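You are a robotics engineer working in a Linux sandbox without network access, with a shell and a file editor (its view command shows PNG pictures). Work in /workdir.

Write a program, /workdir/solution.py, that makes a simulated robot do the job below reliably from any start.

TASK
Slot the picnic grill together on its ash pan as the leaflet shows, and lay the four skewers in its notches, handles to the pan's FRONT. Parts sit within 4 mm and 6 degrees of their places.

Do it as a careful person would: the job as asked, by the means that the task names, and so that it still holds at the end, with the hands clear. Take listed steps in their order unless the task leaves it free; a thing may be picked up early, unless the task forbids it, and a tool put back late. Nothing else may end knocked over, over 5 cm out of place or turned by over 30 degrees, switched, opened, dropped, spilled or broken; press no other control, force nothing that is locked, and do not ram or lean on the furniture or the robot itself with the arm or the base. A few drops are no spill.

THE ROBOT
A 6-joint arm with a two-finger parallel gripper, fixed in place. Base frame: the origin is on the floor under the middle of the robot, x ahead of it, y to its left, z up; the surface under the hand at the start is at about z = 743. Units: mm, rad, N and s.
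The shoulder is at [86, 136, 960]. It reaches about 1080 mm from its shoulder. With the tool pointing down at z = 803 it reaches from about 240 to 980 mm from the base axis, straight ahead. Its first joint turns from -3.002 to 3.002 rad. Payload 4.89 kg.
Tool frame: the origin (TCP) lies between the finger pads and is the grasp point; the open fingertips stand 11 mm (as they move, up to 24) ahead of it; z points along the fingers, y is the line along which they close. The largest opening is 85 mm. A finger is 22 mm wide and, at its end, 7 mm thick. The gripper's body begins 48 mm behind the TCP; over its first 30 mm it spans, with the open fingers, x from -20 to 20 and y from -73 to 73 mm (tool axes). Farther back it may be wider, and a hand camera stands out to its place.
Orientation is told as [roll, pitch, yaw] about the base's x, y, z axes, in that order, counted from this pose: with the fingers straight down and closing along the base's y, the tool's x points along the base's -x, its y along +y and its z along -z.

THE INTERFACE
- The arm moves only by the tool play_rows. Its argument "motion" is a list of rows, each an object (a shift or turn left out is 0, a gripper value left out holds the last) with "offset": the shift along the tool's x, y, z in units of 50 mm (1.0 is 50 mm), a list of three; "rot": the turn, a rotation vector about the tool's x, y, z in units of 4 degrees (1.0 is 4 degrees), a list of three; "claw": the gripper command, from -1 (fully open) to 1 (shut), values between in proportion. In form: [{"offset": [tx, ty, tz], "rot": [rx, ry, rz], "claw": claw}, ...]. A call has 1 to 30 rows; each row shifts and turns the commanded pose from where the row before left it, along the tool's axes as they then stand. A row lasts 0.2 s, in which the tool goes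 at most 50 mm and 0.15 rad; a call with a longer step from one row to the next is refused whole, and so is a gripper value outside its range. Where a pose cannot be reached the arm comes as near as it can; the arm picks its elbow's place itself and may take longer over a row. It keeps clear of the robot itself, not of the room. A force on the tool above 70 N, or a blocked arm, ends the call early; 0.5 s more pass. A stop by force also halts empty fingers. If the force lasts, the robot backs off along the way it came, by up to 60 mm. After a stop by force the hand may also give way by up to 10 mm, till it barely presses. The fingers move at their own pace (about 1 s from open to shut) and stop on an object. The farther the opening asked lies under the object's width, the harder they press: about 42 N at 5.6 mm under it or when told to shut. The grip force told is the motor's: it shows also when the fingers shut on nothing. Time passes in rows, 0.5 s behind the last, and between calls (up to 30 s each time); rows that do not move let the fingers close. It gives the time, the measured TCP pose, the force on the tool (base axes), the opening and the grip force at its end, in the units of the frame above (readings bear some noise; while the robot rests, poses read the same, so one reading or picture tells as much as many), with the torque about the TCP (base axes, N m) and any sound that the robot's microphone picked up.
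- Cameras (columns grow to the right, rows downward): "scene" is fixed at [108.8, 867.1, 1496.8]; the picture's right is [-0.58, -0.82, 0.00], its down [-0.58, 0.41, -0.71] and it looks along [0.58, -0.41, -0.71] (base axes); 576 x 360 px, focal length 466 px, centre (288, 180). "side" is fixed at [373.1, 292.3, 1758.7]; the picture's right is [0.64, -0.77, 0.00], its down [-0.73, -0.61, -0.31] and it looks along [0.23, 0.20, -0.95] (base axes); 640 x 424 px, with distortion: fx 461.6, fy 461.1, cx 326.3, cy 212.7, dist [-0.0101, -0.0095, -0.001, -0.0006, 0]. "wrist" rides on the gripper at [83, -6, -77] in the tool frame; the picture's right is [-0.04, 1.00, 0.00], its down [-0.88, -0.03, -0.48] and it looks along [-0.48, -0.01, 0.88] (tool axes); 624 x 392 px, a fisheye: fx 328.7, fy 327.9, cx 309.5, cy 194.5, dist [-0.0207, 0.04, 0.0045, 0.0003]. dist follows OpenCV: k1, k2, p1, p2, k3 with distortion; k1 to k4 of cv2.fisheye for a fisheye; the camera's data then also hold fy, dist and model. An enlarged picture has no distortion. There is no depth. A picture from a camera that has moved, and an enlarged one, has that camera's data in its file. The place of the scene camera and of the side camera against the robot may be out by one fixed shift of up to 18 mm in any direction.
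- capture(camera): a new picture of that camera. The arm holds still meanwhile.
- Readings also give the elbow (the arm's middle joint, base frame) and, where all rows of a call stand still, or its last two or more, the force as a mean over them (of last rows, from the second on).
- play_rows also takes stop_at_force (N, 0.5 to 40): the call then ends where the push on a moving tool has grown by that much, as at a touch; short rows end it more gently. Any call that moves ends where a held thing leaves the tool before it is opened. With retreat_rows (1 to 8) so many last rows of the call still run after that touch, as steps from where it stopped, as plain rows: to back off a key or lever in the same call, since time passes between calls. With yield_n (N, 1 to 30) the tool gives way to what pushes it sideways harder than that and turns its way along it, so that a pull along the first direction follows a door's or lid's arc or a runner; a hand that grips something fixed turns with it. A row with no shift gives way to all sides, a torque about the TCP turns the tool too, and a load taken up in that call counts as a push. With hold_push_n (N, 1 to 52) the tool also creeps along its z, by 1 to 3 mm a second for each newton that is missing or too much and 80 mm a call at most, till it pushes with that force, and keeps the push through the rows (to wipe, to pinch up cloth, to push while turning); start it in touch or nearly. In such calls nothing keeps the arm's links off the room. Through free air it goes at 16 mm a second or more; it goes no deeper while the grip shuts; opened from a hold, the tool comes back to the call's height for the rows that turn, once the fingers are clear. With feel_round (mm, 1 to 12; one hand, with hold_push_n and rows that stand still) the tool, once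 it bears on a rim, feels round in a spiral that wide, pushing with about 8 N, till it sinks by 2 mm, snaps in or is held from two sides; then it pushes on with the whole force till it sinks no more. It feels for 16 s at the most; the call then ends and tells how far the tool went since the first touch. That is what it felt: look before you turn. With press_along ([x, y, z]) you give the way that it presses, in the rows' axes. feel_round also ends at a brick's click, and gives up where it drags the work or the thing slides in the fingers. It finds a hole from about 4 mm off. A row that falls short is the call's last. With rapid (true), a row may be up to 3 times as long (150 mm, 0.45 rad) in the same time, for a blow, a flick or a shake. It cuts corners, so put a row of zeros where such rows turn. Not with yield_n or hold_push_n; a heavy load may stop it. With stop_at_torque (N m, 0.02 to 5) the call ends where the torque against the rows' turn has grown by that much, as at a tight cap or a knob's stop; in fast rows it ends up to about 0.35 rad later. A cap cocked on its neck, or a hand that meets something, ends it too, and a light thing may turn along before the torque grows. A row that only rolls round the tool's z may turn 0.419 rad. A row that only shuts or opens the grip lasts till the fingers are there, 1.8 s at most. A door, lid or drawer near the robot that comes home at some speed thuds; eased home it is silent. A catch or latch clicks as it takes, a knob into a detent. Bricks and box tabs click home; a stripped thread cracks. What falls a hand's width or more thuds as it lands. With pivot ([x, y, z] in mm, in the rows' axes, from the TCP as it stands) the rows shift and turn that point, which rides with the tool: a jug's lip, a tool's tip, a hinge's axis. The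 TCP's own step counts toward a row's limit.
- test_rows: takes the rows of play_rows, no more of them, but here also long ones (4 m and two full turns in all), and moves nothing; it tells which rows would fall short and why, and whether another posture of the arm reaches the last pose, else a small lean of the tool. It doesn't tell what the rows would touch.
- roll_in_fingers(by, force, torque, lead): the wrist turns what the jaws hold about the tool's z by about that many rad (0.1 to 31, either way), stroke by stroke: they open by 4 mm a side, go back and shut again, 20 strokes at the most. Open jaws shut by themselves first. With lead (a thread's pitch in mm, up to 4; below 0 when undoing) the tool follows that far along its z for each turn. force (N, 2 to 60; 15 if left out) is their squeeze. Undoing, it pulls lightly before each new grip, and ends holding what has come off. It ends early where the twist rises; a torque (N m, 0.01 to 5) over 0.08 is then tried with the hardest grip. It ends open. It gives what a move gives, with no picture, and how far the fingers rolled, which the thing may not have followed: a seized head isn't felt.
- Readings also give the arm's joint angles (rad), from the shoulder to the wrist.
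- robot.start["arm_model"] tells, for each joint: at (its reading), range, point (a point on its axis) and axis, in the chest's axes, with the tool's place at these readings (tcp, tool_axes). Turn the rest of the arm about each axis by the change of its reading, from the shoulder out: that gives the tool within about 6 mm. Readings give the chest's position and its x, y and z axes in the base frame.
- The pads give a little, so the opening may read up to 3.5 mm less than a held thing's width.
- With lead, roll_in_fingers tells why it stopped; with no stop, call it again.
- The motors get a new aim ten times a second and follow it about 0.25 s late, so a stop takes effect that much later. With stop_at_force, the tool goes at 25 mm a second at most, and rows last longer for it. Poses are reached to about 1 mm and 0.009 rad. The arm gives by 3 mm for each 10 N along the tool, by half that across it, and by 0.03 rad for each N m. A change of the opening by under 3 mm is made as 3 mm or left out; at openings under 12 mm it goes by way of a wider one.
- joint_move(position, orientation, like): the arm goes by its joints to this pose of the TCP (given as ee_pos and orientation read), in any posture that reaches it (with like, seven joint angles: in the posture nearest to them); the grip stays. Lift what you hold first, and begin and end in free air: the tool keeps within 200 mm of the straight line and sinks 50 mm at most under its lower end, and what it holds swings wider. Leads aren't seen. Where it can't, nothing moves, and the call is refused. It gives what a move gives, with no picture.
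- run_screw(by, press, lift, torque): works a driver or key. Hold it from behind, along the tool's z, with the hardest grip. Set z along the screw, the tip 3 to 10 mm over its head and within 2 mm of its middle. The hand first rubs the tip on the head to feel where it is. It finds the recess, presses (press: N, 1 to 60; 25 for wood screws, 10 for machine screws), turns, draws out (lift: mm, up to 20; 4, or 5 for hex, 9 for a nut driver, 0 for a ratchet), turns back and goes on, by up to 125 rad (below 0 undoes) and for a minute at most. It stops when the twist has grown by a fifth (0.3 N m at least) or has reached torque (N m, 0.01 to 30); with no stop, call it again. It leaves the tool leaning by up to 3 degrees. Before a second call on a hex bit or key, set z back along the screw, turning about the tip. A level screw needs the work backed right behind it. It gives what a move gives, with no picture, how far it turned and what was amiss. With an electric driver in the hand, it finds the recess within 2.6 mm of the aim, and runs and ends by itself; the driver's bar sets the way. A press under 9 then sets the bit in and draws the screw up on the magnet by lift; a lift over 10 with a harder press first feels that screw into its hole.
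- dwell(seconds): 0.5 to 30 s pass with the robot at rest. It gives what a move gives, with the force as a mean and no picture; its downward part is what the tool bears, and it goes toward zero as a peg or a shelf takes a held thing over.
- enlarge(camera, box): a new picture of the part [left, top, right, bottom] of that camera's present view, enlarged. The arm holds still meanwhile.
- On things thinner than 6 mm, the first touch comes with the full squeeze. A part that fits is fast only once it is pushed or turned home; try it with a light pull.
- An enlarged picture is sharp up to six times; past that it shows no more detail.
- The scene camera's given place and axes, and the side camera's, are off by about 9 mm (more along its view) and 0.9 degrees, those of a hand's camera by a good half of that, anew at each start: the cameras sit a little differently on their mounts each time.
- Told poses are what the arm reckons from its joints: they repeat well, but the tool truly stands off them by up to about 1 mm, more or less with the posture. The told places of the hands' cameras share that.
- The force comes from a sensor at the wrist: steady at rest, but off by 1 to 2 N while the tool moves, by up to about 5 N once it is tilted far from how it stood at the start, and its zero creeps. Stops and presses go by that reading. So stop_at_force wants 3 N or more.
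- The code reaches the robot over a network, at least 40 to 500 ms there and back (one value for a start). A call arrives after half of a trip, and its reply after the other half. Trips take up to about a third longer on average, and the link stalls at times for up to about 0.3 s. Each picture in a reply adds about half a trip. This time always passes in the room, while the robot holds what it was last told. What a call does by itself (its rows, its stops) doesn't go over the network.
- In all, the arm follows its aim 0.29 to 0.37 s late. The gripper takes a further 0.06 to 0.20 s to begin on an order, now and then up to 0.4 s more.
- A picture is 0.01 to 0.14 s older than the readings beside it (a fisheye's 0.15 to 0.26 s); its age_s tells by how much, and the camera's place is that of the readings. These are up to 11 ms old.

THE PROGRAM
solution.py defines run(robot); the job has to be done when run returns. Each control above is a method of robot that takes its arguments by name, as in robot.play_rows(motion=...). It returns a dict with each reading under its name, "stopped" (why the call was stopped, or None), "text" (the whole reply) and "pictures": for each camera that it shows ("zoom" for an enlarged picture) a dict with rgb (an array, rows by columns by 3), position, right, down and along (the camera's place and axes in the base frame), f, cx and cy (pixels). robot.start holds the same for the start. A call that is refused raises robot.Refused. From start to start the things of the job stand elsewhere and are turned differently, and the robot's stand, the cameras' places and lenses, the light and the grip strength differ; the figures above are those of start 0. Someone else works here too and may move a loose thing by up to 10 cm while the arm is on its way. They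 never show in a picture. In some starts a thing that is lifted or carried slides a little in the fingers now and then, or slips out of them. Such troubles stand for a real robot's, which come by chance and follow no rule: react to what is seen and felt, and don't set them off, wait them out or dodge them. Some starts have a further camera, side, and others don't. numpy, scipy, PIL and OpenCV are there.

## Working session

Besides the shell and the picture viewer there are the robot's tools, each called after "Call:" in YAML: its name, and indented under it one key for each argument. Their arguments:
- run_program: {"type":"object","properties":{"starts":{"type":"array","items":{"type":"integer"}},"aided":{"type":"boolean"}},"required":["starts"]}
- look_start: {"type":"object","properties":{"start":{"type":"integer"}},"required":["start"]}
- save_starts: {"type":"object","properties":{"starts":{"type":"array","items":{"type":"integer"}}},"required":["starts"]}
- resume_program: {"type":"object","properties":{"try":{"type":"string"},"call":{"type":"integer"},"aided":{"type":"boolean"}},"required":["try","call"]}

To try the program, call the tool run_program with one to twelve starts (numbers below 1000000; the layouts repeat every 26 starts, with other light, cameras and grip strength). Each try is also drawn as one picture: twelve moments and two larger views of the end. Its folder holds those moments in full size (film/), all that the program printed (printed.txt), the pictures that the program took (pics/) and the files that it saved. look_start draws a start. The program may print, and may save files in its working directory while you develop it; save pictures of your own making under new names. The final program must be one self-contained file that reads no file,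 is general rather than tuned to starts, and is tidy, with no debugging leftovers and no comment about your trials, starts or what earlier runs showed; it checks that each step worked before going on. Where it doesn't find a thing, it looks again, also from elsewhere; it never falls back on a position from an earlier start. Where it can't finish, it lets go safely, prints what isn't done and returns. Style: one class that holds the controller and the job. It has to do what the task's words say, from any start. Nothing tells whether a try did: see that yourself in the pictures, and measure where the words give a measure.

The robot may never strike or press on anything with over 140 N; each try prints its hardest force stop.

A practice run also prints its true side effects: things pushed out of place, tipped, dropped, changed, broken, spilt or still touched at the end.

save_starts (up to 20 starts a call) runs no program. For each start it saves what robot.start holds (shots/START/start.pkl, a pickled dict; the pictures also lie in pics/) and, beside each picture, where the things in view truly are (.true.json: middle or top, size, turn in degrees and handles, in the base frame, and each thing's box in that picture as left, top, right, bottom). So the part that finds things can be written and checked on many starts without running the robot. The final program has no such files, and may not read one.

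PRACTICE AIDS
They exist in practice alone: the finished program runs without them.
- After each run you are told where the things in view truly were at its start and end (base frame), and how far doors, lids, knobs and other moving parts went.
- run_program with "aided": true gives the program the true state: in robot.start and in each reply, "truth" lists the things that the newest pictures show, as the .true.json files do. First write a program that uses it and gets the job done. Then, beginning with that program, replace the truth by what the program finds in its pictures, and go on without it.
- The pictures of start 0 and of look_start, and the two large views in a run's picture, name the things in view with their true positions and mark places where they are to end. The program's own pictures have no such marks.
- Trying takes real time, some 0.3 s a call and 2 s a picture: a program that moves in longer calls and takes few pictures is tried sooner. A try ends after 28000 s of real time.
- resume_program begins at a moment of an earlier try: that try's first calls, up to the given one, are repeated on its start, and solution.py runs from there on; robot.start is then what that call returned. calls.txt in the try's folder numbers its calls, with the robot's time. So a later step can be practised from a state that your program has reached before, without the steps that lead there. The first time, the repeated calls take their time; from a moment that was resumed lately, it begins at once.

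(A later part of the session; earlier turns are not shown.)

```bash
cd /workdir && cat src/d_see.py src/e_look.py
```

```text
    # ------------------------------------------------------------------ pictures

    def develop(self, picture, camera="wrist"):
        """Makes a view of a picture: its colours, its edges, and what the gripper hides of it."""
        view = SimpleNamespace(lens=picture, camera=camera, told=camera_frame(picture), distances={})
        view.K = np.array([[picture["f"], 0, picture["cx"]], [0, picture["f"], picture["cy"]], [0, 0, 1]])
        rgb = cv2.GaussianBlur(picture["rgb"].astype(np.float32), (0, 0), 0.9)
        light = rgb.mean(2)
        white = np.percentile(light, 80)
        if camera not in self.tint:
            self.tint[camera] = hue(rgb[light > np.median(light)])
        r, g, b = np.moveaxis(rgb / self.tint[camera], 2, 0)
        view.colours = np.stack([(r > 1.38 * g + 2) & (r - g > 0.55 * (r - b)),
                                 (light < 0.45 * white) & (r < 1.35 * g + 4),
                                 (light < 0.7 * white) & (r > 1.14 * g) & (r < 1.9 * g),
                                 (r < 1.15 * g + 2) & (b > 0.8 * g - 4),
                                 (light > 0.35 * white) & (r > 1.4 * b) & (g > 1.2 * b)]).astype(np.uint8)
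        dx, dy = (cv2.Sobel(rgb, cv2.CV_32F, 1 - k, k, scale=1 / 8) for k in (0, 1))
        view.slopes = np.dstack([(dx * dx).sum(2), (dx * dy).sum(2), (dy * dy).sum(2), light])
        view.grain = max(float(np.sqrt(np.percentile(view.slopes[..., 0] + view.slopes[..., 2], 35))), 1.0)
        view.hidden = np.ones(light.shape, np.uint8)
        view.hidden[3:-3, 3:-3] = 0
        self.paint(view, view.hidden, self.tool, np.array(gripper_boxes(self.width)) + [-1.5, 1.5])
        view.taken = np.zeros_like(view.hidden)
        return view

    def paint(self, view, mask, pose, boxes):
        for box in boxes:
            points = at(inv(self.eye(view)) @ pose, corners(box))
            if points[:, 2].min() > 25:
                cv2.fillConvexPoly(mask, cv2.convexHull(pixels(view.lens, points).astype(np.int32)), 1)

    def remainder(self, view):
        """The view with marks on what the known plates may hide (1) and on the edges of the known things (2)."""
        taken = np.zeros_like(view.hidden)
        for plate in self.known(END) + self.known(SIDE):
            self.paint(view, taken, plate.pose, self.scale * plate.kind.boxes)
        for match in self.matches(self.things, [view], 2):
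            ends = [at(inv(self.eye(view)), self.points(match.thing, match.local + k * match.thing.kind.edges[match.found, 3:6]))
                    for k in (-5, 5)]
            cv2.polylines(taken, np.stack([pixels(view.lens, end) for end in ends], 1).astype(np.int32), False, 2, 5)
        return SimpleNamespace(**{**vars(view), "taken": taken, "distances": {}})

    def eye(self, view):
        return view.told @ self.camera_error[view.camera]

    def distances(self, view, colour):
        """For each pixel, how far it is to an edge of this colour (in each of 8 directions) and to the colour itself."""
        if colour not in view.distances:
            xx, xy, yy = np.moveaxis(view.slopes[..., :3], 2, 0)
            a, b, c = (cv2.GaussianBlur(m, (0, 0), 2.2) for m in (xx, xy, yy))
            across, strength = 0.5 * np.arctan2(2 * b, a - c), np.sqrt(xx + yy)
            edge = (strength > 3 * view.grain) & (strength ** 2 > 1.25 * (a + c)) & (np.hypot(a - c, 2 * b) > 0.7 * (a + c))
            v, u = np.indices(edge.shape, np.float32)
            for side in (-1, 1):
                edge &= strength >= cv2.remap(strength, u + side * np.cos(across), v + side * np.sin(across), cv2.INTER_LINEAR)
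            border = cv2.MORPH_GRADIENT if colour in (RED, BLACK) else cv2.MORPH_DILATE
            edge &= (cv2.morphologyEx(view.colours[colour], border, np.ones((5, 5))) > 0) & (view.taken < 2)
            masks = [edge & (abs(np.sin(across + np.pi / 2 - k * np.pi / 8)) < 0.3) for k in range(8)]
            maps = [cv2.distanceTransform((mask == 0).astype(np.uint8), cv2.DIST_L2, 3) for mask in masks + [view.colours[colour]]]
            maps = np.minimum(np.rint(maps), 254).astype(np.uint8)
            maps[(view.hidden > 0) | (view.taken > 0) & (maps > 3)] = 255
            v, u = np.nonzero(edge & (view.hidden == 0))
            view.distances[colour] = maps, np.stack([u, v, across[v, u]], 1)
        return view.distances[colour]

    # ------------------------------------------------------------------ fitting shapes to pictures

    def points(self, thing, local=None):
        return at(thing.pose, self.scale * np.asarray(thing.kind.corners if local is None else local, float))

    def covered(self, points, eye, things):
        """Which points lie behind one of these things, as seen from the eye."""
        covered = np.zeros(len(points), bool)
        for thing in things:
            back = inv(thing.pose)
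            start = at(back, points)
            ray = unit(at(back, eye) - start) + 1e-9
            reach = (self.scale * thing.kind.boxes[:, None] - start[..., None]) / ray[..., None]
            enter, leave = reach.min(3).max(2), reach.max(3).min(2)
            covered |= ((enter < leave) & (enter > 0.15)).any(0)
        return covered

    def match(self, thing, view, reach):
        """Pairs the thing's visible edges with edges of the picture that lie within reach (mm) of them."""
        edges, eye, R = thing.kind.edges, self.eye(view), thing.pose[:3, :3]
        middle = self.points(thing, edges[:, :3])
        along, outward, half = (edges[:, i:i + 3] @ R.T for i in (3, 6, 9))
        rays = unit(middle - eye[:3, 3])
        normal = np.cross(rays, along)
        seen = (np.linalg.norm(normal, axis=1) > 0.3) & (abs((rays * half).sum(1)) >= 0.07 * np.linalg.norm(half, axis=1))
        normal = unit(normal) * np.where((normal * outward).sum(1) > 0, 1, -1)[:, None]
        rim = middle + self.scale * (half * np.sign((half * normal).sum(1))[:, None] + normal * edges[:, 12:13])
        uv, ahead, beside = (pixels(view.lens, at(inv(eye), p)) for p in (rim, rim + along, rim + normal))
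        u, v = np.clip(np.rint(uv), 0, np.array(view.hidden.shape[::-1]) - 1).astype(int).T
        seen &= (view.hidden[v, u] == 0) & (at(inv(eye), rim)[:, 2] > 20)
        seen[seen] = ~self.covered(middle[seen], eye[:3, 3], {thing, *self.things})
        edges, rim, uv, t = edges[seen], rim[seen], uv[seen], unit(ahead - uv)[seen]
        if len(rim) < 3:
            return None
        n = t[:, ::-1] * [1, -1]
        n *= np.where((n * (beside[seen] - uv)).sum(1) > 0, 1, -1)[:, None]
        zoom = view.lens["f"] / np.median(at(inv(eye), rim)[:, 2])
        span = max(2.5, reach * zoom)
        steps = np.arange(-int(span) - 4, int(span) + 5)
        grid = (uv[:, None] + steps[:, None] * n[:, None]).astype(np.float32)
        slopes = sum(cv2.remap(view.slopes, grid + (k * t[:, None]).astype(np.float32), None, cv2.INTER_LINEAR)
                     for k in (-1.5, 0, 1.5)) / 3
        across, lengthwise = ((slopes[..., :3] * np.stack([d[:, 0] ** 2, 2 * d[:, 0] * d[:, 1], d[:, 1] ** 2], 1)[:, None]).sum(2)
                              for d in (n, t))
        strength = np.sqrt(np.maximum(across, 0))
        u, v = np.moveaxis(np.clip(np.rint(grid), 0, np.array(view.hidden.shape[::-1]) - 1).astype(int), 2, 0)
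        own = view.colours[edges[:, 13:14].astype(int), v, u]
        before, after = np.roll(strength, 1, 1), np.roll(strength, -1, 1)
        rise = np.roll(slopes[..., 3], -1, 1) - np.roll(slopes[..., 3], 1, 1)
        good = ((strength >= before) & (strength > after) & (across > 4 * lengthwise)
                & (strength > np.where(edges[:, 13:14] == GREY, 2.2, 4) * view.grain)
                & (np.roll(own, 1, 1) + np.roll(own, 2, 1) + np.roll(own, 3, 1) > 0) & (rise * edges[:, 14:15] >= 0)
                & (abs(steps) <= span) & (view.hidden[v, u] == 0))
        merit = good * np.sqrt(strength) * (1.5 - np.roll(own, -3, 1) / 2) * np.exp(-(steps / span) ** 2)
        i, j = np.nonzero(good.any(1))[0], merit.argmax(1)[good.any(1)]
        offset = steps[j] + 0.5 * (before - after)[i, j] / (before + after - 2 * strength)[i, j]
        lines = np.c_[n[i], -(n[i] * uv[i]).sum(1) - offset]
        return SimpleNamespace(thing=thing, view=view, local=at(inv(thing.pose), rim[i]) / self.scale,
                               planes=unit(lines @ view.K), seen=np.nonzero(seen)[0], found=np.nonzero(seen)[0][i],
                               close=abs(offset) < max(1.2, 0.9 * zoom))

    def matches(self, things, views, reach):
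        return [match for thing in things for view in views if (match := self.match(thing, view, reach))]

    def solve(self, things, matches, slack, camera=None, moved=0.0, scatter=0.3):
        """Moves things onto their matched edges. The slack is how far each turn and shift is expected to go.

        With a camera's name, that camera's place is corrected as well; with the hand's, also the kit's scale.
        """
        size = 6 * len(things)
        loose = {None: [1e-6] * 7, "wrist": [0.012] * 3 + [8] * 3 + [0.1]}.get(camera, [0.02] * 3 + [20] * 3 + [1e-6])
        stiffness = 1 / np.array(list(slack) * len(things) + loose) ** 2
        for _ in range(5 if sum(len(m.local) for m in matches) >= 8 else 0):
            rows, misses = [], []
            for m in matches:
                eye, local = self.eye(m.view), self.scale * m.local
                seen = at(inv(eye) @ m.thing.pose, local)
                normal = m.planes @ eye[:3, :3].T @ m.thing.pose[:3, :3]
                row, first = np.zeros((len(seen), size + 7)), 6 * things.index(m.thing)
                row[:, first:first + 6] = np.c_[np.cross(local - self.scale * m.thing.kind.middle, normal), normal]
                row[:, size:] = np.c_[np.cross(m.planes, seen), -m.planes, (normal * m.local).sum(1)]
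                weight = 0.6 / (0.2 + np.linalg.norm(seen, axis=1) / m.view.lens["f"])
                rows.append(row * weight[:, None])
                misses.append((m.planes * seen).sum(1) * weight)
            J, miss = np.vstack(rows), np.concatenate(misses)
            trust = 1 / (1 + (miss / max(scatter, 1.5 * np.median(abs(miss)))) ** 2)
            step = -np.linalg.solve(J.T * trust @ J + np.diag(stiffness), J.T * trust @ miss + stiffness * moved)
            moved = moved + step
            for thing, part in zip(things, step[:size].reshape(-1, 6)):
                middle = self.scale * thing.kind.middle
                thing.pose = thing.pose @ frame(turn(part[:3]), middle + part[3:] - turn(part[:3]) @ middle)
            if camera:
                self.camera_error[camera] = self.camera_error[camera] @ frame(turn(step[size:-4]), step[-4:-1])
                self.scale += step[-1]
        return moved

    def fit(self, thing, views, reaches=(6, 3, 2, 1.5), slack=None):
        """Fits a thing to the views and gives its support: the share of its visible edges that they show."""
        if slack is None:
            slack = {PAN: ON_TABLE, RACK: ON_TABLE, SKEWER: [0.002] + FREE[1:]}.get(thing.kind, FREE)
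        moved = 0.0
        for reach in (*reaches, None):
            matches = self.matches([thing], views, reach or 1.2)
            if reach:
                moved = self.solve([thing], matches, slack, moved=moved, scatter=reach / 4)
        shown, visible = np.zeros((2, len(thing.kind.edges)))
        for m in matches:
            shown[m.found[m.close]] += 1
            visible[m.seen] += 1
        parts = [thing.kind.edges[:, 13] == colour for colour in range(5)]
        thing.support = min(shown[part].sum() / max(visible[part].sum() + 15, 0.7 * part.sum()) for part in parts if part.mean() > 0.3)
        thing.evidence = shown.sum() - 0.4 * visible.sum()
        return thing.support

    def best_fit(self, thing, poses, views, reaches=(4, 3, 2, 1.5), slack=None):
        """Fits a thing from each of these poses. The first result is kept unless another is clearly better."""
        results = []
        for thing.pose in poses:
            self.fit(thing, views, reaches, slack)
            results.append((thing.evidence - 0.06 * abs(thing.evidence) * bool(results), dict(vars(thing))))
        vars(thing).update(max(results, key=lambda result: result[0])[1])
        return thing.support

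    def settle(self, thing, views):
        """Fits a thing, trying also the poses that look nearly like its own."""
        self.best_fit(thing, [thing.pose] + [thing.pose @ move for move in thing.kind.lookalikes], views)
        if thing.kind is SKEWER and thing.pose[2, 2] < 0:
            thing.pose = thing.pose @ SKEWER.twins[1]
        return thing.support

    # ------------------------------------------------------------------ finding things

    def guesses(self, kind, view, count):
        """Poses in which a thing may rest with one of its edges on an edge of the view."""
        edges, eye, draw = kind.edges[kind.edges[:, 13] == kind.edges[0, 13]], self.eye(view), self.chance
        spots = self.distances(view, int(edges[0, 13]))[1]
        if len(spots) == 0:
            return np.zeros((0, 4, 4))
        u, v, across = draw.choice(spots, count).T
        edge = draw.choice(edges, count)
        astray = draw.random(count) < (0.85 if kind in self.fallen else 0.5)
        tilt = np.zeros((count, 3))
        if kind in (END, SIDE):
            tilt[:, 0] = astray * np.clip(draw.uniform(-2.6, 2.6, count), -np.pi / 2, np.pi / 2)
        elif kind is SKEWER:
            tilt[:, 1] = astray * draw.normal(0, 0.25, count)
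        R = turn(tilt)
        if kind in self.fallen:
            R = turn(draw.normal(size=(count, 3)) * FLAT * draw.choice([0, 0.1, 0.25, 0.5, 1], (count, 1))) @ R
        rays = np.c_[u, v, np.ones(count)] @ np.linalg.inv(view.K).T @ eye[:3, :3].T
        plane = np.cross(rays, np.c_[-np.sin(across), np.cos(across), np.zeros(count)] @ eye[:3, :3].T)
        t = np.einsum("nij,nj->ni", R, edge[:, 3:6])
        a, b = (plane * t)[:, :2].sum(1), plane[:, 1] * t[:, 0] - plane[:, 0] * t[:, 1]
        cosine = -plane[:, 2] * t[:, 2] / (np.hypot(a, b) + 1e-9)
        R = turn(np.outer(np.arctan2(b, a) + draw.choice([-1, 1], count) * np.arccos(np.clip(cosine, -1, 1)), Z)) @ R
        point = self.scale * np.einsum("nij,nj->ni", R, edge[:, :3])
        lowest = self.scale * (R[:, 2] @ np.vstack([corners(box) for box in kind.boxes]).T).min(1)
        rest = np.where(draw.random(count) < 0.25, draw.uniform(0, 120, count), draw.uniform(-2, 18, count))
        height = self.table + (0 if kind in (PAN, RACK) else rest) - lowest + point[:, 2]
        poses = np.tile(np.eye(4), (count, 1, 1))
        poses[:, :3, :3] = R
        poses[:, :3, 3] = eye[:3, 3] + rays * ((height - eye[2, 3]) / rays[:, 2])[:, None] - point
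        return poses[(abs(cosine) < 1) & (rays[:, 2] < -0.2)]

    def likeness(self, kind, poses, views, blur):
        """How well the views show a thing in each of these poses, forgiving about blur pixels."""
        if len(poses) > 1000:
            return np.concatenate([self.likeness(kind, poses[i:i + 1000], views, blur) for i in range(0, len(poses), 1000)])
< truncated lines 237-340 >
...oulder) * FLAT + 100 * Y) + 200 * Z - eye)
        raise RuntimeError("there is no place to look from")

    def look(self, points, *offsets, floor=HEADROOM + 15):
        """Views of the points from the hand, with its camera at these offsets from their middle."""
        middle, views = (points.min(0) + points.max(0)) / 2, []
        for offset in offsets:
            self.travel(self.stand(middle + offset, middle, floor))
            if not self.held:
                self.fingers(85)
            views.append(self.shoot(points))
        return views

    def region(self, spot, half):
        return corners([(spot[0] - half, spot[0] + half), (spot[1] - half, spot[1] + half), (self.table + 20, self.table + 50)])

    def colours_at(self, view, points):
        uv = pixels(view.lens, at(inv(self.eye(view)), points)).astype(np.float32)
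        return cv2.remap(view.lens["rgb"], uv[None], None, cv2.INTER_LINEAR, borderMode=cv2.BORDER_REPLICATE)[0]

    def calibrate(self, spot):
        """Measures the hand camera's true place roughly on the grate at this spot. Gives the views, if they served."""
        views = self.look(self.region(spot, 105), (-140, 0, 360), (0, 150, 170), (40, 0, 220), (-150, -30, 160), floor=70)
        grate, matches = None, []
        for view in views:
            self.things = []
            for found in self.find(GRATE, [view], 1, 0.4):
                grate = grate or found
                if found.pose[:3, 0] @ grate.pose[:3, 0] < 0:
                    found.pose = found.pose @ HALF_TURN
                self.fit(found, [view])
                matches += [SimpleNamespace(**{**vars(match), "thing": grate}) for match in self.matches([found], [view], 1.2)]
        if len(matches) >= 3:
            self.things = [grate]
            self.adjust({grate: views}, self.solve([grate], matches, FREE, "wrist", scatter=20))
            if self.fit(grate, views, ()) > 0.7 and abs(self.scale - 1) < 0.15:
                self.right_end = grate.pose[1, 3] - 175
                self.tint["wrist"] = hue(self.colours_at(views[0], self.points(grate, GRATE.faces[:, :3])))
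                return {grate: views}
        self.things, self.scale, self.camera_error["wrist"] = [], 1.0, np.eye(4)
        return {}

    def adjust(self, sightings, moved=0.0):
        """Refines the hand camera's place, the kit's scale and the table's height on things, each with its views."""
        for reach in (3, 2, 1.5):
            matches = [match for thing, views in sightings.items() for match in self.matches([thing], views, reach)]
            moved = self.solve(list(sightings), matches, FREE, "wrist", moved, 0.8)
        self.table = self.known(GRATE)[0].pose[2, 3] - BOARD * self.scale

    def enlist(self, camera):
        """Measures a fixed camera's true place on the known things, so that it can watch what the hand holds."""
        groups = [self.known(PAN), self.known(GRATE), self.known(END) + self.known(SIDE)]
        pairs = [(thing, view) for group in groups if group
                 for view in [self.shoot(np.vstack([self.points(thing) for thing in group]), camera)] for thing in group]
        told, best = pairs[0][1].told, np.eye(4)
        for blur, spread in ((12, 1.0), (8, 0.4), (5, 0.15), (3, 0.05)):
            errors = np.tile(np.eye(4), (3000, 1, 1))
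            errors[1:, :3, :3] = turn(self.chance.normal(0, 0.012 * spread, (2999, 3)))
            errors[1:, :3, 3] = self.chance.normal(0, 14 * spread, (2999, 3))
            errors = errors @ best
            best = errors[sum(self.likeness(thing.kind, told @ errors @ inv(told) @ thing.pose, [view], blur)
                              for thing, view in pairs).argmax()]
        self.camera_error[camera], moved = inv(best), 0.0
        for reach in (5, 4, 3, 2, 2):
            matches = [match for thing, view in pairs for match in self.matches([thing], [view], reach)]
            moved = self.solve(self.things, matches, [1e-6] * 6, camera, moved)
        if sum(match.close.sum() for match in matches) > 0.35 * sum(len(match.seen) for match in matches) + 20:
            self.watchers.append(camera)

    def missing(self, kind):
        return COUNT[kind] - len(self.known(kind))

    def search(self, kinds, hint, patience=12):
        """Looks for the missing things of these kinds, farther and farther from the hint. Gives each find with its views."""
        grid, sightings = corners([(480, 640, 800), range(-200, 901, 180), [self.table]]), {}
        grid = grid[self.on_bench(grid) & (grid[:, 1] > self.right_end)]
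        for spot in [hint, *sorted(grid, key=lambda spot: np.linalg.norm((spot - hint) * (2, 1, 0)))][:patience]:
            if not any(self.missing(kind) for kind in kinds):
                break
            views = self.look(self.region(spot, 140), *AROUND)
            for kind in kinds:
                sightings.update(dict.fromkeys(self.find(kind, views, self.missing(kind), CONVINCING[kind]), views))
        return sightings

    def find_kit(self):
        """Finds the grate, the pan and the plates, and calibrates the hand's camera on them."""
        for x in (660, 580, 740):
            views = [self.look(self.region((x, y), 280), (-140, 0, 480))[0] for y in (600, 300, 0)]
            grates = self.find(GRATE, views[1:], 1, 0.3)
            if grates and (sightings := self.calibrate(grates[0].pose[:3, 3])):
                break
        else:
            raise RuntimeError("the grate wasn't found")
        spot = self.things[0].pose[:3, 3]
        for kinds in ([PAN], [SIDE, END]):
            spot = spot + 330 * Y
            for rough in self.find(kinds[0], views, 1, 0.25):
                self.things.remove(rough)
                spot = rough.pose[:3, 3] + (END in kinds) * 70 * Y
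            sightings.update(self.search(kinds, spot, 4 if self.pan else 12))
            if not self.known(PAN):
                raise RuntimeError("the ash pan wasn't found")
            self.pan = self.known(PAN)[0]
        plates = [plate.pose[:3, 3] for plate in self.known(END) + self.known(SIDE)]
        self.last_seen = dict.fromkeys((RACK, END, SIDE), np.mean(plates or [spot], 0))
        views = sightings.pop(self.pan)
        self.adjust(sightings)
        self.pan.pose[2, 3] = self.table
        self.fit(self.pan, views, (2, 1.5))

    def survey(self):
        """Finds the things of the job."""
        self.find_kit()
        grate, = self.known(GRATE)
        self.last_seen[SKEWER] = grate.pose[:3, 3] - 135 * self.away(grate)
        self.search([SKEWER], self.last_seen[SKEWER], 2)
        self.find_bare()
        self.find_front()
        self.travel(self.home)
        for camera in sorted(self.lenses.keys() - {"wrist"}):
            self.enlist(camera)

    def away(self, grate):
        """The level direction across the grate that leads away from the pan."""
        return unit(grate.pose[:3, 1] * FLAT) * np.sign(grate.pose[:3, 1] @ (grate.pose - self.pan.pose)[:3, 3])

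    def find_bare(self):
        """Notes the places beside the board where there is bare table for a skewer to be laid on."""
        grate, = self.known(GRATE)
        away = self.away(grate)
        beside = frame(np.stack([np.cross(Z, away), -away, Z], 1), (grate.pose[:3, 3] + 128 * away) * FLAT + self.table * Z)
        view, = self.look(at(beside, corners([(-140, 140), (-40, 40), [0]])), (-30, 150, 330))
        for place in (shifted(beside, -18 * away), shifted(beside, 18 * away)):
            colours = self.colours_at(view, at(place, corners([range(-140, 140, 2), range(-20, 20, 2), [0]])))
            patches = np.log(1 + colours.reshape(28, 5, 4, 5, 3).mean((1, 3)))
            if max(abs(np.diff(patches, axis=axis)).max() for axis in (0, 1)) < 0.15:
                self.bare.append(shifted(place, 12 * Z))

    def find_front(self):
        """Turns the pan's frame so that its x points away from the lettered wall."""
        if self.pan.pose[0, 0] < 0:
            self.pan.pose = self.pan.pose @ HALF_TURN
        wall = self.points(self.pan, corners([[-89.5], np.linspace(-54, 54, 216), np.linspace(4.5, 9, 4)]))
        for offset in ((-170, 0, 190), (-200, 60, 170), (-140, -60, 200)):
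            view, = self.look(wall, self.pan.pose[:3, :3] @ offset, floor=80)
            light = self.colours_at(view, wall).mean(1).reshape(3, -1, 4)
            left, middle, right = abs(np.diff(light, axis=1)).mean((1, 2))
            if middle > left + right:
                return
        self.pan.pose = self.pan.pose @ HALF_TURN

    def confirm(self, thing, views, sure=False):
        """Fits a known thing to new views. One that they don't show is forgotten, unless it is sure to be there."""
        before = thing.pose
        self.fit(thing, views, (12, 8, 5))
        self.best_fit(thing, [before, thing.pose], views)
        if self.settle(thing, views) > CONVINCING[thing.kind] - 0.1 and self.apart(thing) or sure:
            return True
        thing.pose = before
        self.forget(thing)
        return False

    def forget(self, thing):
        self.things.remove(thing)
        self.last_seen[thing.kind] = self.points(thing, thing.kind.middle)
        self.fallen |= {thing.kind} & SEATS.keys()

    def locate(self, thing):
        """Looks closely at a thing from two places where little hides it. Tells whether it is still there."""
        across = unit(np.cross(Z, thing.pose[:3, 0]))
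        edges, middle = self.points(thing, thing.kind.edges[:, :3]), self.points(thing, thing.kind.middle)
        others = [other for other in self.things if other is not thing]
        offsets = {side: 255 * Z - 40 * X + side * across for side in (-220, -140, -80, 80, 140, 220)}
        merit = {side: 1 - self.covered(edges, middle + offset, others).mean() - abs(offset[1] + 30) / 1500 - abs(side) / 3000
                 for side, offset in offsets.items()}
        sides = max(((a, b) for a in offsets for b in offsets if b - a > 130), key=lambda pair: merit[pair[0]] + merit[pair[1]])
        there = self.confirm(thing, self.look(self.points(thing), *(offsets[side] for side in sides)))
        if not there or np.linalg.norm(self.points(thing, thing.kind.middle) - middle) > 4:
            for other in self.loose(thing.kind):
                if other is not thing:
                    self.forget(other)
            self.search([thing.kind], middle, 1)
        return there

    def review_rack(self):
        """Looks at where the rack is and how the plates on it stand now."""
        spot = self.last_seen[RACK]
        views = self.look(self.region(spot, 175), *AROUND)
        for kind in (SIDE, END):
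            for plate in self.loose(kind):
                if np.linalg.norm((plate.pose[:3, 3] - spot) * FLAT) < 150 and not self.confirm(plate, views):
                    self.find(kind, views, 1, CONVINCING[kind])
        if not any(self.confirm(rack, views) for rack in self.known(RACK)):
            for rack in self.find(RACK, views, 1, CONVINCING[RACK]):
                if np.linalg.norm((rack.pose[:3, 3] - spot) * FLAT) > 160:
                    self.things.remove(rack)

    def over_pan(self, point):
        return (abs(at(inv(self.pan.pose), point)[:2]) < self.scale * np.array([90, 125])).all()

    def on_pan(self):
        return [thing for thing in self.things
                if thing not in (self.pan, self.held) and self.over_pan(self.points(thing, thing.kind.middle))]

    def grill_stands(self, views):
        """Whether the views show the grill where it was last seen, as far as they show it at all."""
        return sum(len(match.found) - 0.5 * len(match.seen) for match in self.matches([self.pan] + self.on_pan(), views, 2.5)) > -5

    def inspect(self, kind):
        """Looks at the grill: where the pan is now, and the things of this kind that are on it."""
        before, on_pan = self.pan.pose, self.on_pan()
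        grill = self.points(self.pan, corners([(-140, 100), (-135, 135), (0, 110)]))
        views = self.look(grill, (-170, -200, 290), (0, 0, 330))
        if not self.confirm(self.pan, views, self.grill_stands(views)):
            self.search([PAN], before[:3, 3])
            if not self.known(PAN):
                raise RuntimeError("the ash pan can't be seen any more")
            self.pan = self.known(PAN)[0]
            self.pan.pose = min((self.pan.pose @ twin for twin in PAN.twins), key=lambda pose: angle(pose, before))
        for thing in on_pan:
            thing.pose = self.pan.pose @ inv(before) @ thing.pose
        for thing in on_pan:
            if thing.kind is kind:
                self.confirm(thing, views)

    def showing(self, thing):
        """Tool poses near the present one in which a fixed camera has a good sight of the held thing; the best first."""
        options, middle, bulk = [], self.points(thing, thing.kind.middle), self.bulk()
        for camera, yaw, slant in product(self.watchers, (0, -0.5, 0.5, -1, 1), (0, -0.25, 0.25, -0.5, 0.5)):
            pose = about(middle, Z * yaw) @ about(middle, thing.pose[:3, 0] * slant) @ self.tool
            if yaw or slant:
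                pose[2, 3] += max(0, self.table + HEADROOM - at(pose, bulk)[:, 2].min())
            ray = unit(self.lenses[camera]["position"] - middle)
            facing = abs(ray @ pose[:3, 1])
            wrist = at(pose, -self.hand_length * Z)
            arm = np.vstack([np.linspace(at(pose, -150 * Z), wrist, 4), np.linspace(wrist, self.elbow, 8)]) - middle
            beside = np.linalg.norm(np.cross(arm, ray), axis=1).min()
            if self.spare(pose) > 15 and pose[0, 2] > -0.55:
                cost = abs(yaw) + abs(slant) + 8 * max(0, 0.45 - facing) + max(0, 130 - beside) / 40
                options.append((cost, camera, pose))
        return [option[1:] for option in sorted(options, key=lambda option: option[0])]

    def check_grip(self):
        """Measures how the held thing sits in the fingers now."""
        thing = self.held
        for camera, pose in self.showing(thing)[:9:3]:
            if angle(pose, self.tool) > 0.05 and not self.travel(pose):
                return
            views = [self.shoot(self.points(thing), camera)]
            if thing.kind in (GRATE, SKEWER):
                views.append(self.shoot(self.points(thing)))
            expected = self.points(thing)
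            poses = [self.tool @ frame(turn(Y * swing), -drop * self.tool[2, :3] * (X + Z)) @ inv(self.grip)
                     for swing, drop in product((0, -0.12, 0.12, -0.3, 0.3, -0.55, 0.55), (0, 9, 18))]
            if self.best_fit(thing, poses, views, (8, 5, 3, 2), [0.003, 0.15, 0.003, 10, 0.3, 10]) > 0.35:
                if np.linalg.norm(self.points(thing) - expected, axis=1).max() > 2.5:
                    slide = inv(self.tool) @ thing.pose @ self.grip
                    self.grip = self.grip @ inv(frame(turn(twist(slide) * Y), slide[:3, 3] * (X + Z)))
                return
```

```bash
cd /workdir && sed -n 232,312p src/d_see.py; sed -n 1,32p src/e_look.py
```

```text
    def likeness(self, kind, poses, views, blur):
        """How well the views show a thing in each of these poses, forgiving about blur pixels."""
        if len(poses) > 1000:
            return np.concatenate([self.likeness(kind, poses[i:i + 1000], views, blur) for i in range(0, len(poses), 1000)])
        edges = kind.edges[::max(1, len(kind.edges) // 70)]
        local = np.c_[self.scale * np.vstack([edges[:, :3], kind.faces[:, :3]]), np.ones(len(edges) + len(kind.faces))]
        colours = np.r_[edges[:, 13], kind.faces[:, 3]].astype(int)
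        worth = np.r_[1 / (1 + (np.arange(255) / blur) ** 2), 0.35].astype(np.float32)
        total = np.zeros(len(poses))
        for view in views:
            M = (view.K @ inv(self.eye(view))[:3] @ poses).astype(np.float32)
            p, t = M @ local.T.astype(np.float32), M[:, :, :3] @ edges[:, 3:6].T.astype(np.float32)
            u, v = (p[:, k] / np.maximum(p[:, 2], 1) for k in (0, 1))
            layer = np.full(u.shape, 8)
            heading = np.arctan2(t[:, 1] - v[:, :len(edges)] * t[:, 2], t[:, 0] - u[:, :len(edges)] * t[:, 2])
            layer[:, :len(edges)] = (heading * (8 / np.pi) + 8.5).astype(int) % 8
            u, v = (np.clip(w + 0.5, 0, side - 1).astype(int) for w, side in zip((u, v), view.hidden.shape[::-1]))
            for colour in set(colours):
                k = colours == colour
                total += worth[self.distances(view, colour)[0][layer[:, k], v[:, k], u[:, k]]].sum(1)
        return total / len(local) / len(views)

    def gap(self, points, thing):
        return gaps(at(inv(thing.pose), points), self.scale * thing.kind.boxes)

    def apart(self, thing):
        """Whether the thing is another than the known ones of its kind."""
        faces, near = self.points(thing, thing.kind.faces[:, :3]), 2 if thing.kind is SKEWER else 8
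        return all((self.gap(faces, other) < near).mean() < 0.5 for other in self.known(thing.kind) if other is not thing)

    def candidates(self, kind, views):
        """The poses that suit the views best, by a random search from coarse to fine."""
        poses = np.concatenate([self.guesses(kind, view, 30000 // len(views)) for view in views * (1 + 4 * (kind in self.fallen))])
        middle = self.scale * kind.middle
        wobble = 0.008 if kind in self.fallen else 0.002
        plate, flat = [0.015, wobble, 0.008, 1.2, 0.8, 0.8], [0, 0, 0.008, 1, 1, 0]
        spread = {PAN: flat, RACK: flat, END: plate, SIDE: plate, GRATE: [wobble, wobble, 0.008, 1, 1, 1],
                  SKEWER: [0, 0.006, 0.008, 1.2, 0.8, 0.8]}[kind]
        for blur, keep, tries in ((5, 300, 20), (4, 150, 30), (3, 80, 40), (2.5, 50, 50), (2, 40, 50), (2, 12, 0)):
            centres = poses[:, :3, :3] @ middle + poses[:, :3, 3]
            likely = self.on_bench(centres) & (centres[:, 2] > self.table - 3) & ((poses[:, 2, 2] > 0) | (kind is not GRATE))
            for thing in self.known(kind):
                likely &= self.gap(centres, thing) > 5
            if not likely.any():
                return []
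            order = np.nonzero(likely)[0][np.argsort(-self.likeness(kind, poses[likely], views, blur))]
            cells = np.rint(np.c_[centres[order] / (12 if tries else 20), 3 * poses[order, 2, 2]])
            poses = poses[order[np.sort(np.unique(cells, axis=0, return_index=True)[1])[:keep]]]
            if tries:
                size = (len(poses) * tries, 6)
                jog = blur * self.chance.normal(size=size) * (self.chance.random(size) < 0.5) * spread
                moves = np.tile(np.eye(4), (len(jog), 1, 1))
                moves[:, :3, :3] = turn(jog[:, :3])
                moves[:, :3, 3] = jog[:, 3:] + middle - moves[:, :3, :3] @ middle
                poses = np.concatenate([poses, np.repeat(poses, tries, 0) @ moves])
        return poses

    def known(self, kind):
        return [thing for thing in self.things if thing.kind is kind]

    def on_bench(self, points):
        """Which points lie ahead of the robot and, once the pan is known, in one row with it."""
        rows = [abs(points[:, 0] - pan.pose[0, 3]) < 220 + 0.25 * abs(points[:, 1] - pan.pose[1, 3]) for pan in self.known(PAN)]
        return np.all([points[:, 0] > 300, np.hypot(points[:, 0], points[:, 1]) < 1160, *rows], axis=0)

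    def find(self, kind, views, count=1, least=0.4):
        """Searches the views for up to count things of a kind that aren't known yet, and adds them to those known."""
        found, blanks = [], 0
        while len(found) < count and blanks < 2 + 2 * (kind in self.fallen):
            things = [Thing(kind=kind, pose=pose, tries=0) for pose in self.candidates(kind, [*map(self.remainder, views)])]
            things = [thing for thing in things if self.fit(thing, views, (5, 3, 2)) > least / 2 and self.apart(thing)]
            things = [thing for thing in sorted(things, key=lambda thing: -thing.evidence)[:4]
                      if self.settle(thing, views) > least and self.apart(thing)]
            if things:
                found.append(max(things, key=lambda thing: thing.evidence))
                self.things.append(found[-1])
            else:
                blanks += 1
        return found


    # ------------------------------------------------------------------ looking round

    def shoot(self, points, camera="wrist"):
        """A view of these points, enlarged."""
        lens = self.lenses[camera]
        size = np.array(lens["rgb"].shape[1::-1])
        told = self.tool @ self.mount if camera == "wrist" else camera_frame(lens)
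        uv = pixels(lens, at(inv(told @ self.camera_error[camera]), points))
        low = np.clip(uv.min(0) - 15, 0, size - 80)
        high = np.clip(uv.max(0) + 15, low + 80, size)
        reply = self.robot.enlarge(camera=camera, box=[int(v) for v in (*low, *high)])
        return self.develop(reply["pictures"]["zoom"], camera)

    def stand(self, eye, target, floor):
        """A tool pose that puts the hand's camera at the eye, or as near as may be, looking at the target."""
        sight, bulk, roll = unit(self.mount[:3, :3] @ [0, -0.1, 1]), self.bulk(), self.posture(self.tool)[1]
        for _ in range(40):
            R = Rotation.align_vectors([unit(target - eye)], [sight])[0].as_matrix()
            options = []
            for axes in R @ turn(np.outer(np.radians(range(0, 360, 10)), sight)):
                pose, slant = frame(axes, eye - axes @ self.mount[:3, 3]), np.arccos(-axes[2, 2])
                pose[2, 3] += max(0, self.table + floor - at(pose, bulk)[:, 2].min())
                if slant < 0.9 and self.spare(pose) > 15:
                    options.append((3 * slant ** 2 + 0.3 * abs(self.posture(pose)[1] - roll), pose))
            if options:
                return min(options, key=lambda option: option[0])[1]
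            eye = eye + 20 * unit(self.shoulder + 520 * unit((target - self.shoulder) * FLAT + 100 * Y) + 200 * Z - eye)
        raise RuntimeError("there is no place to look from")

    def look(self, points, *offsets, floor=HEADROOM + 15):
        """Views of the points from the hand, with its camera at these offsets from their middle."""
```

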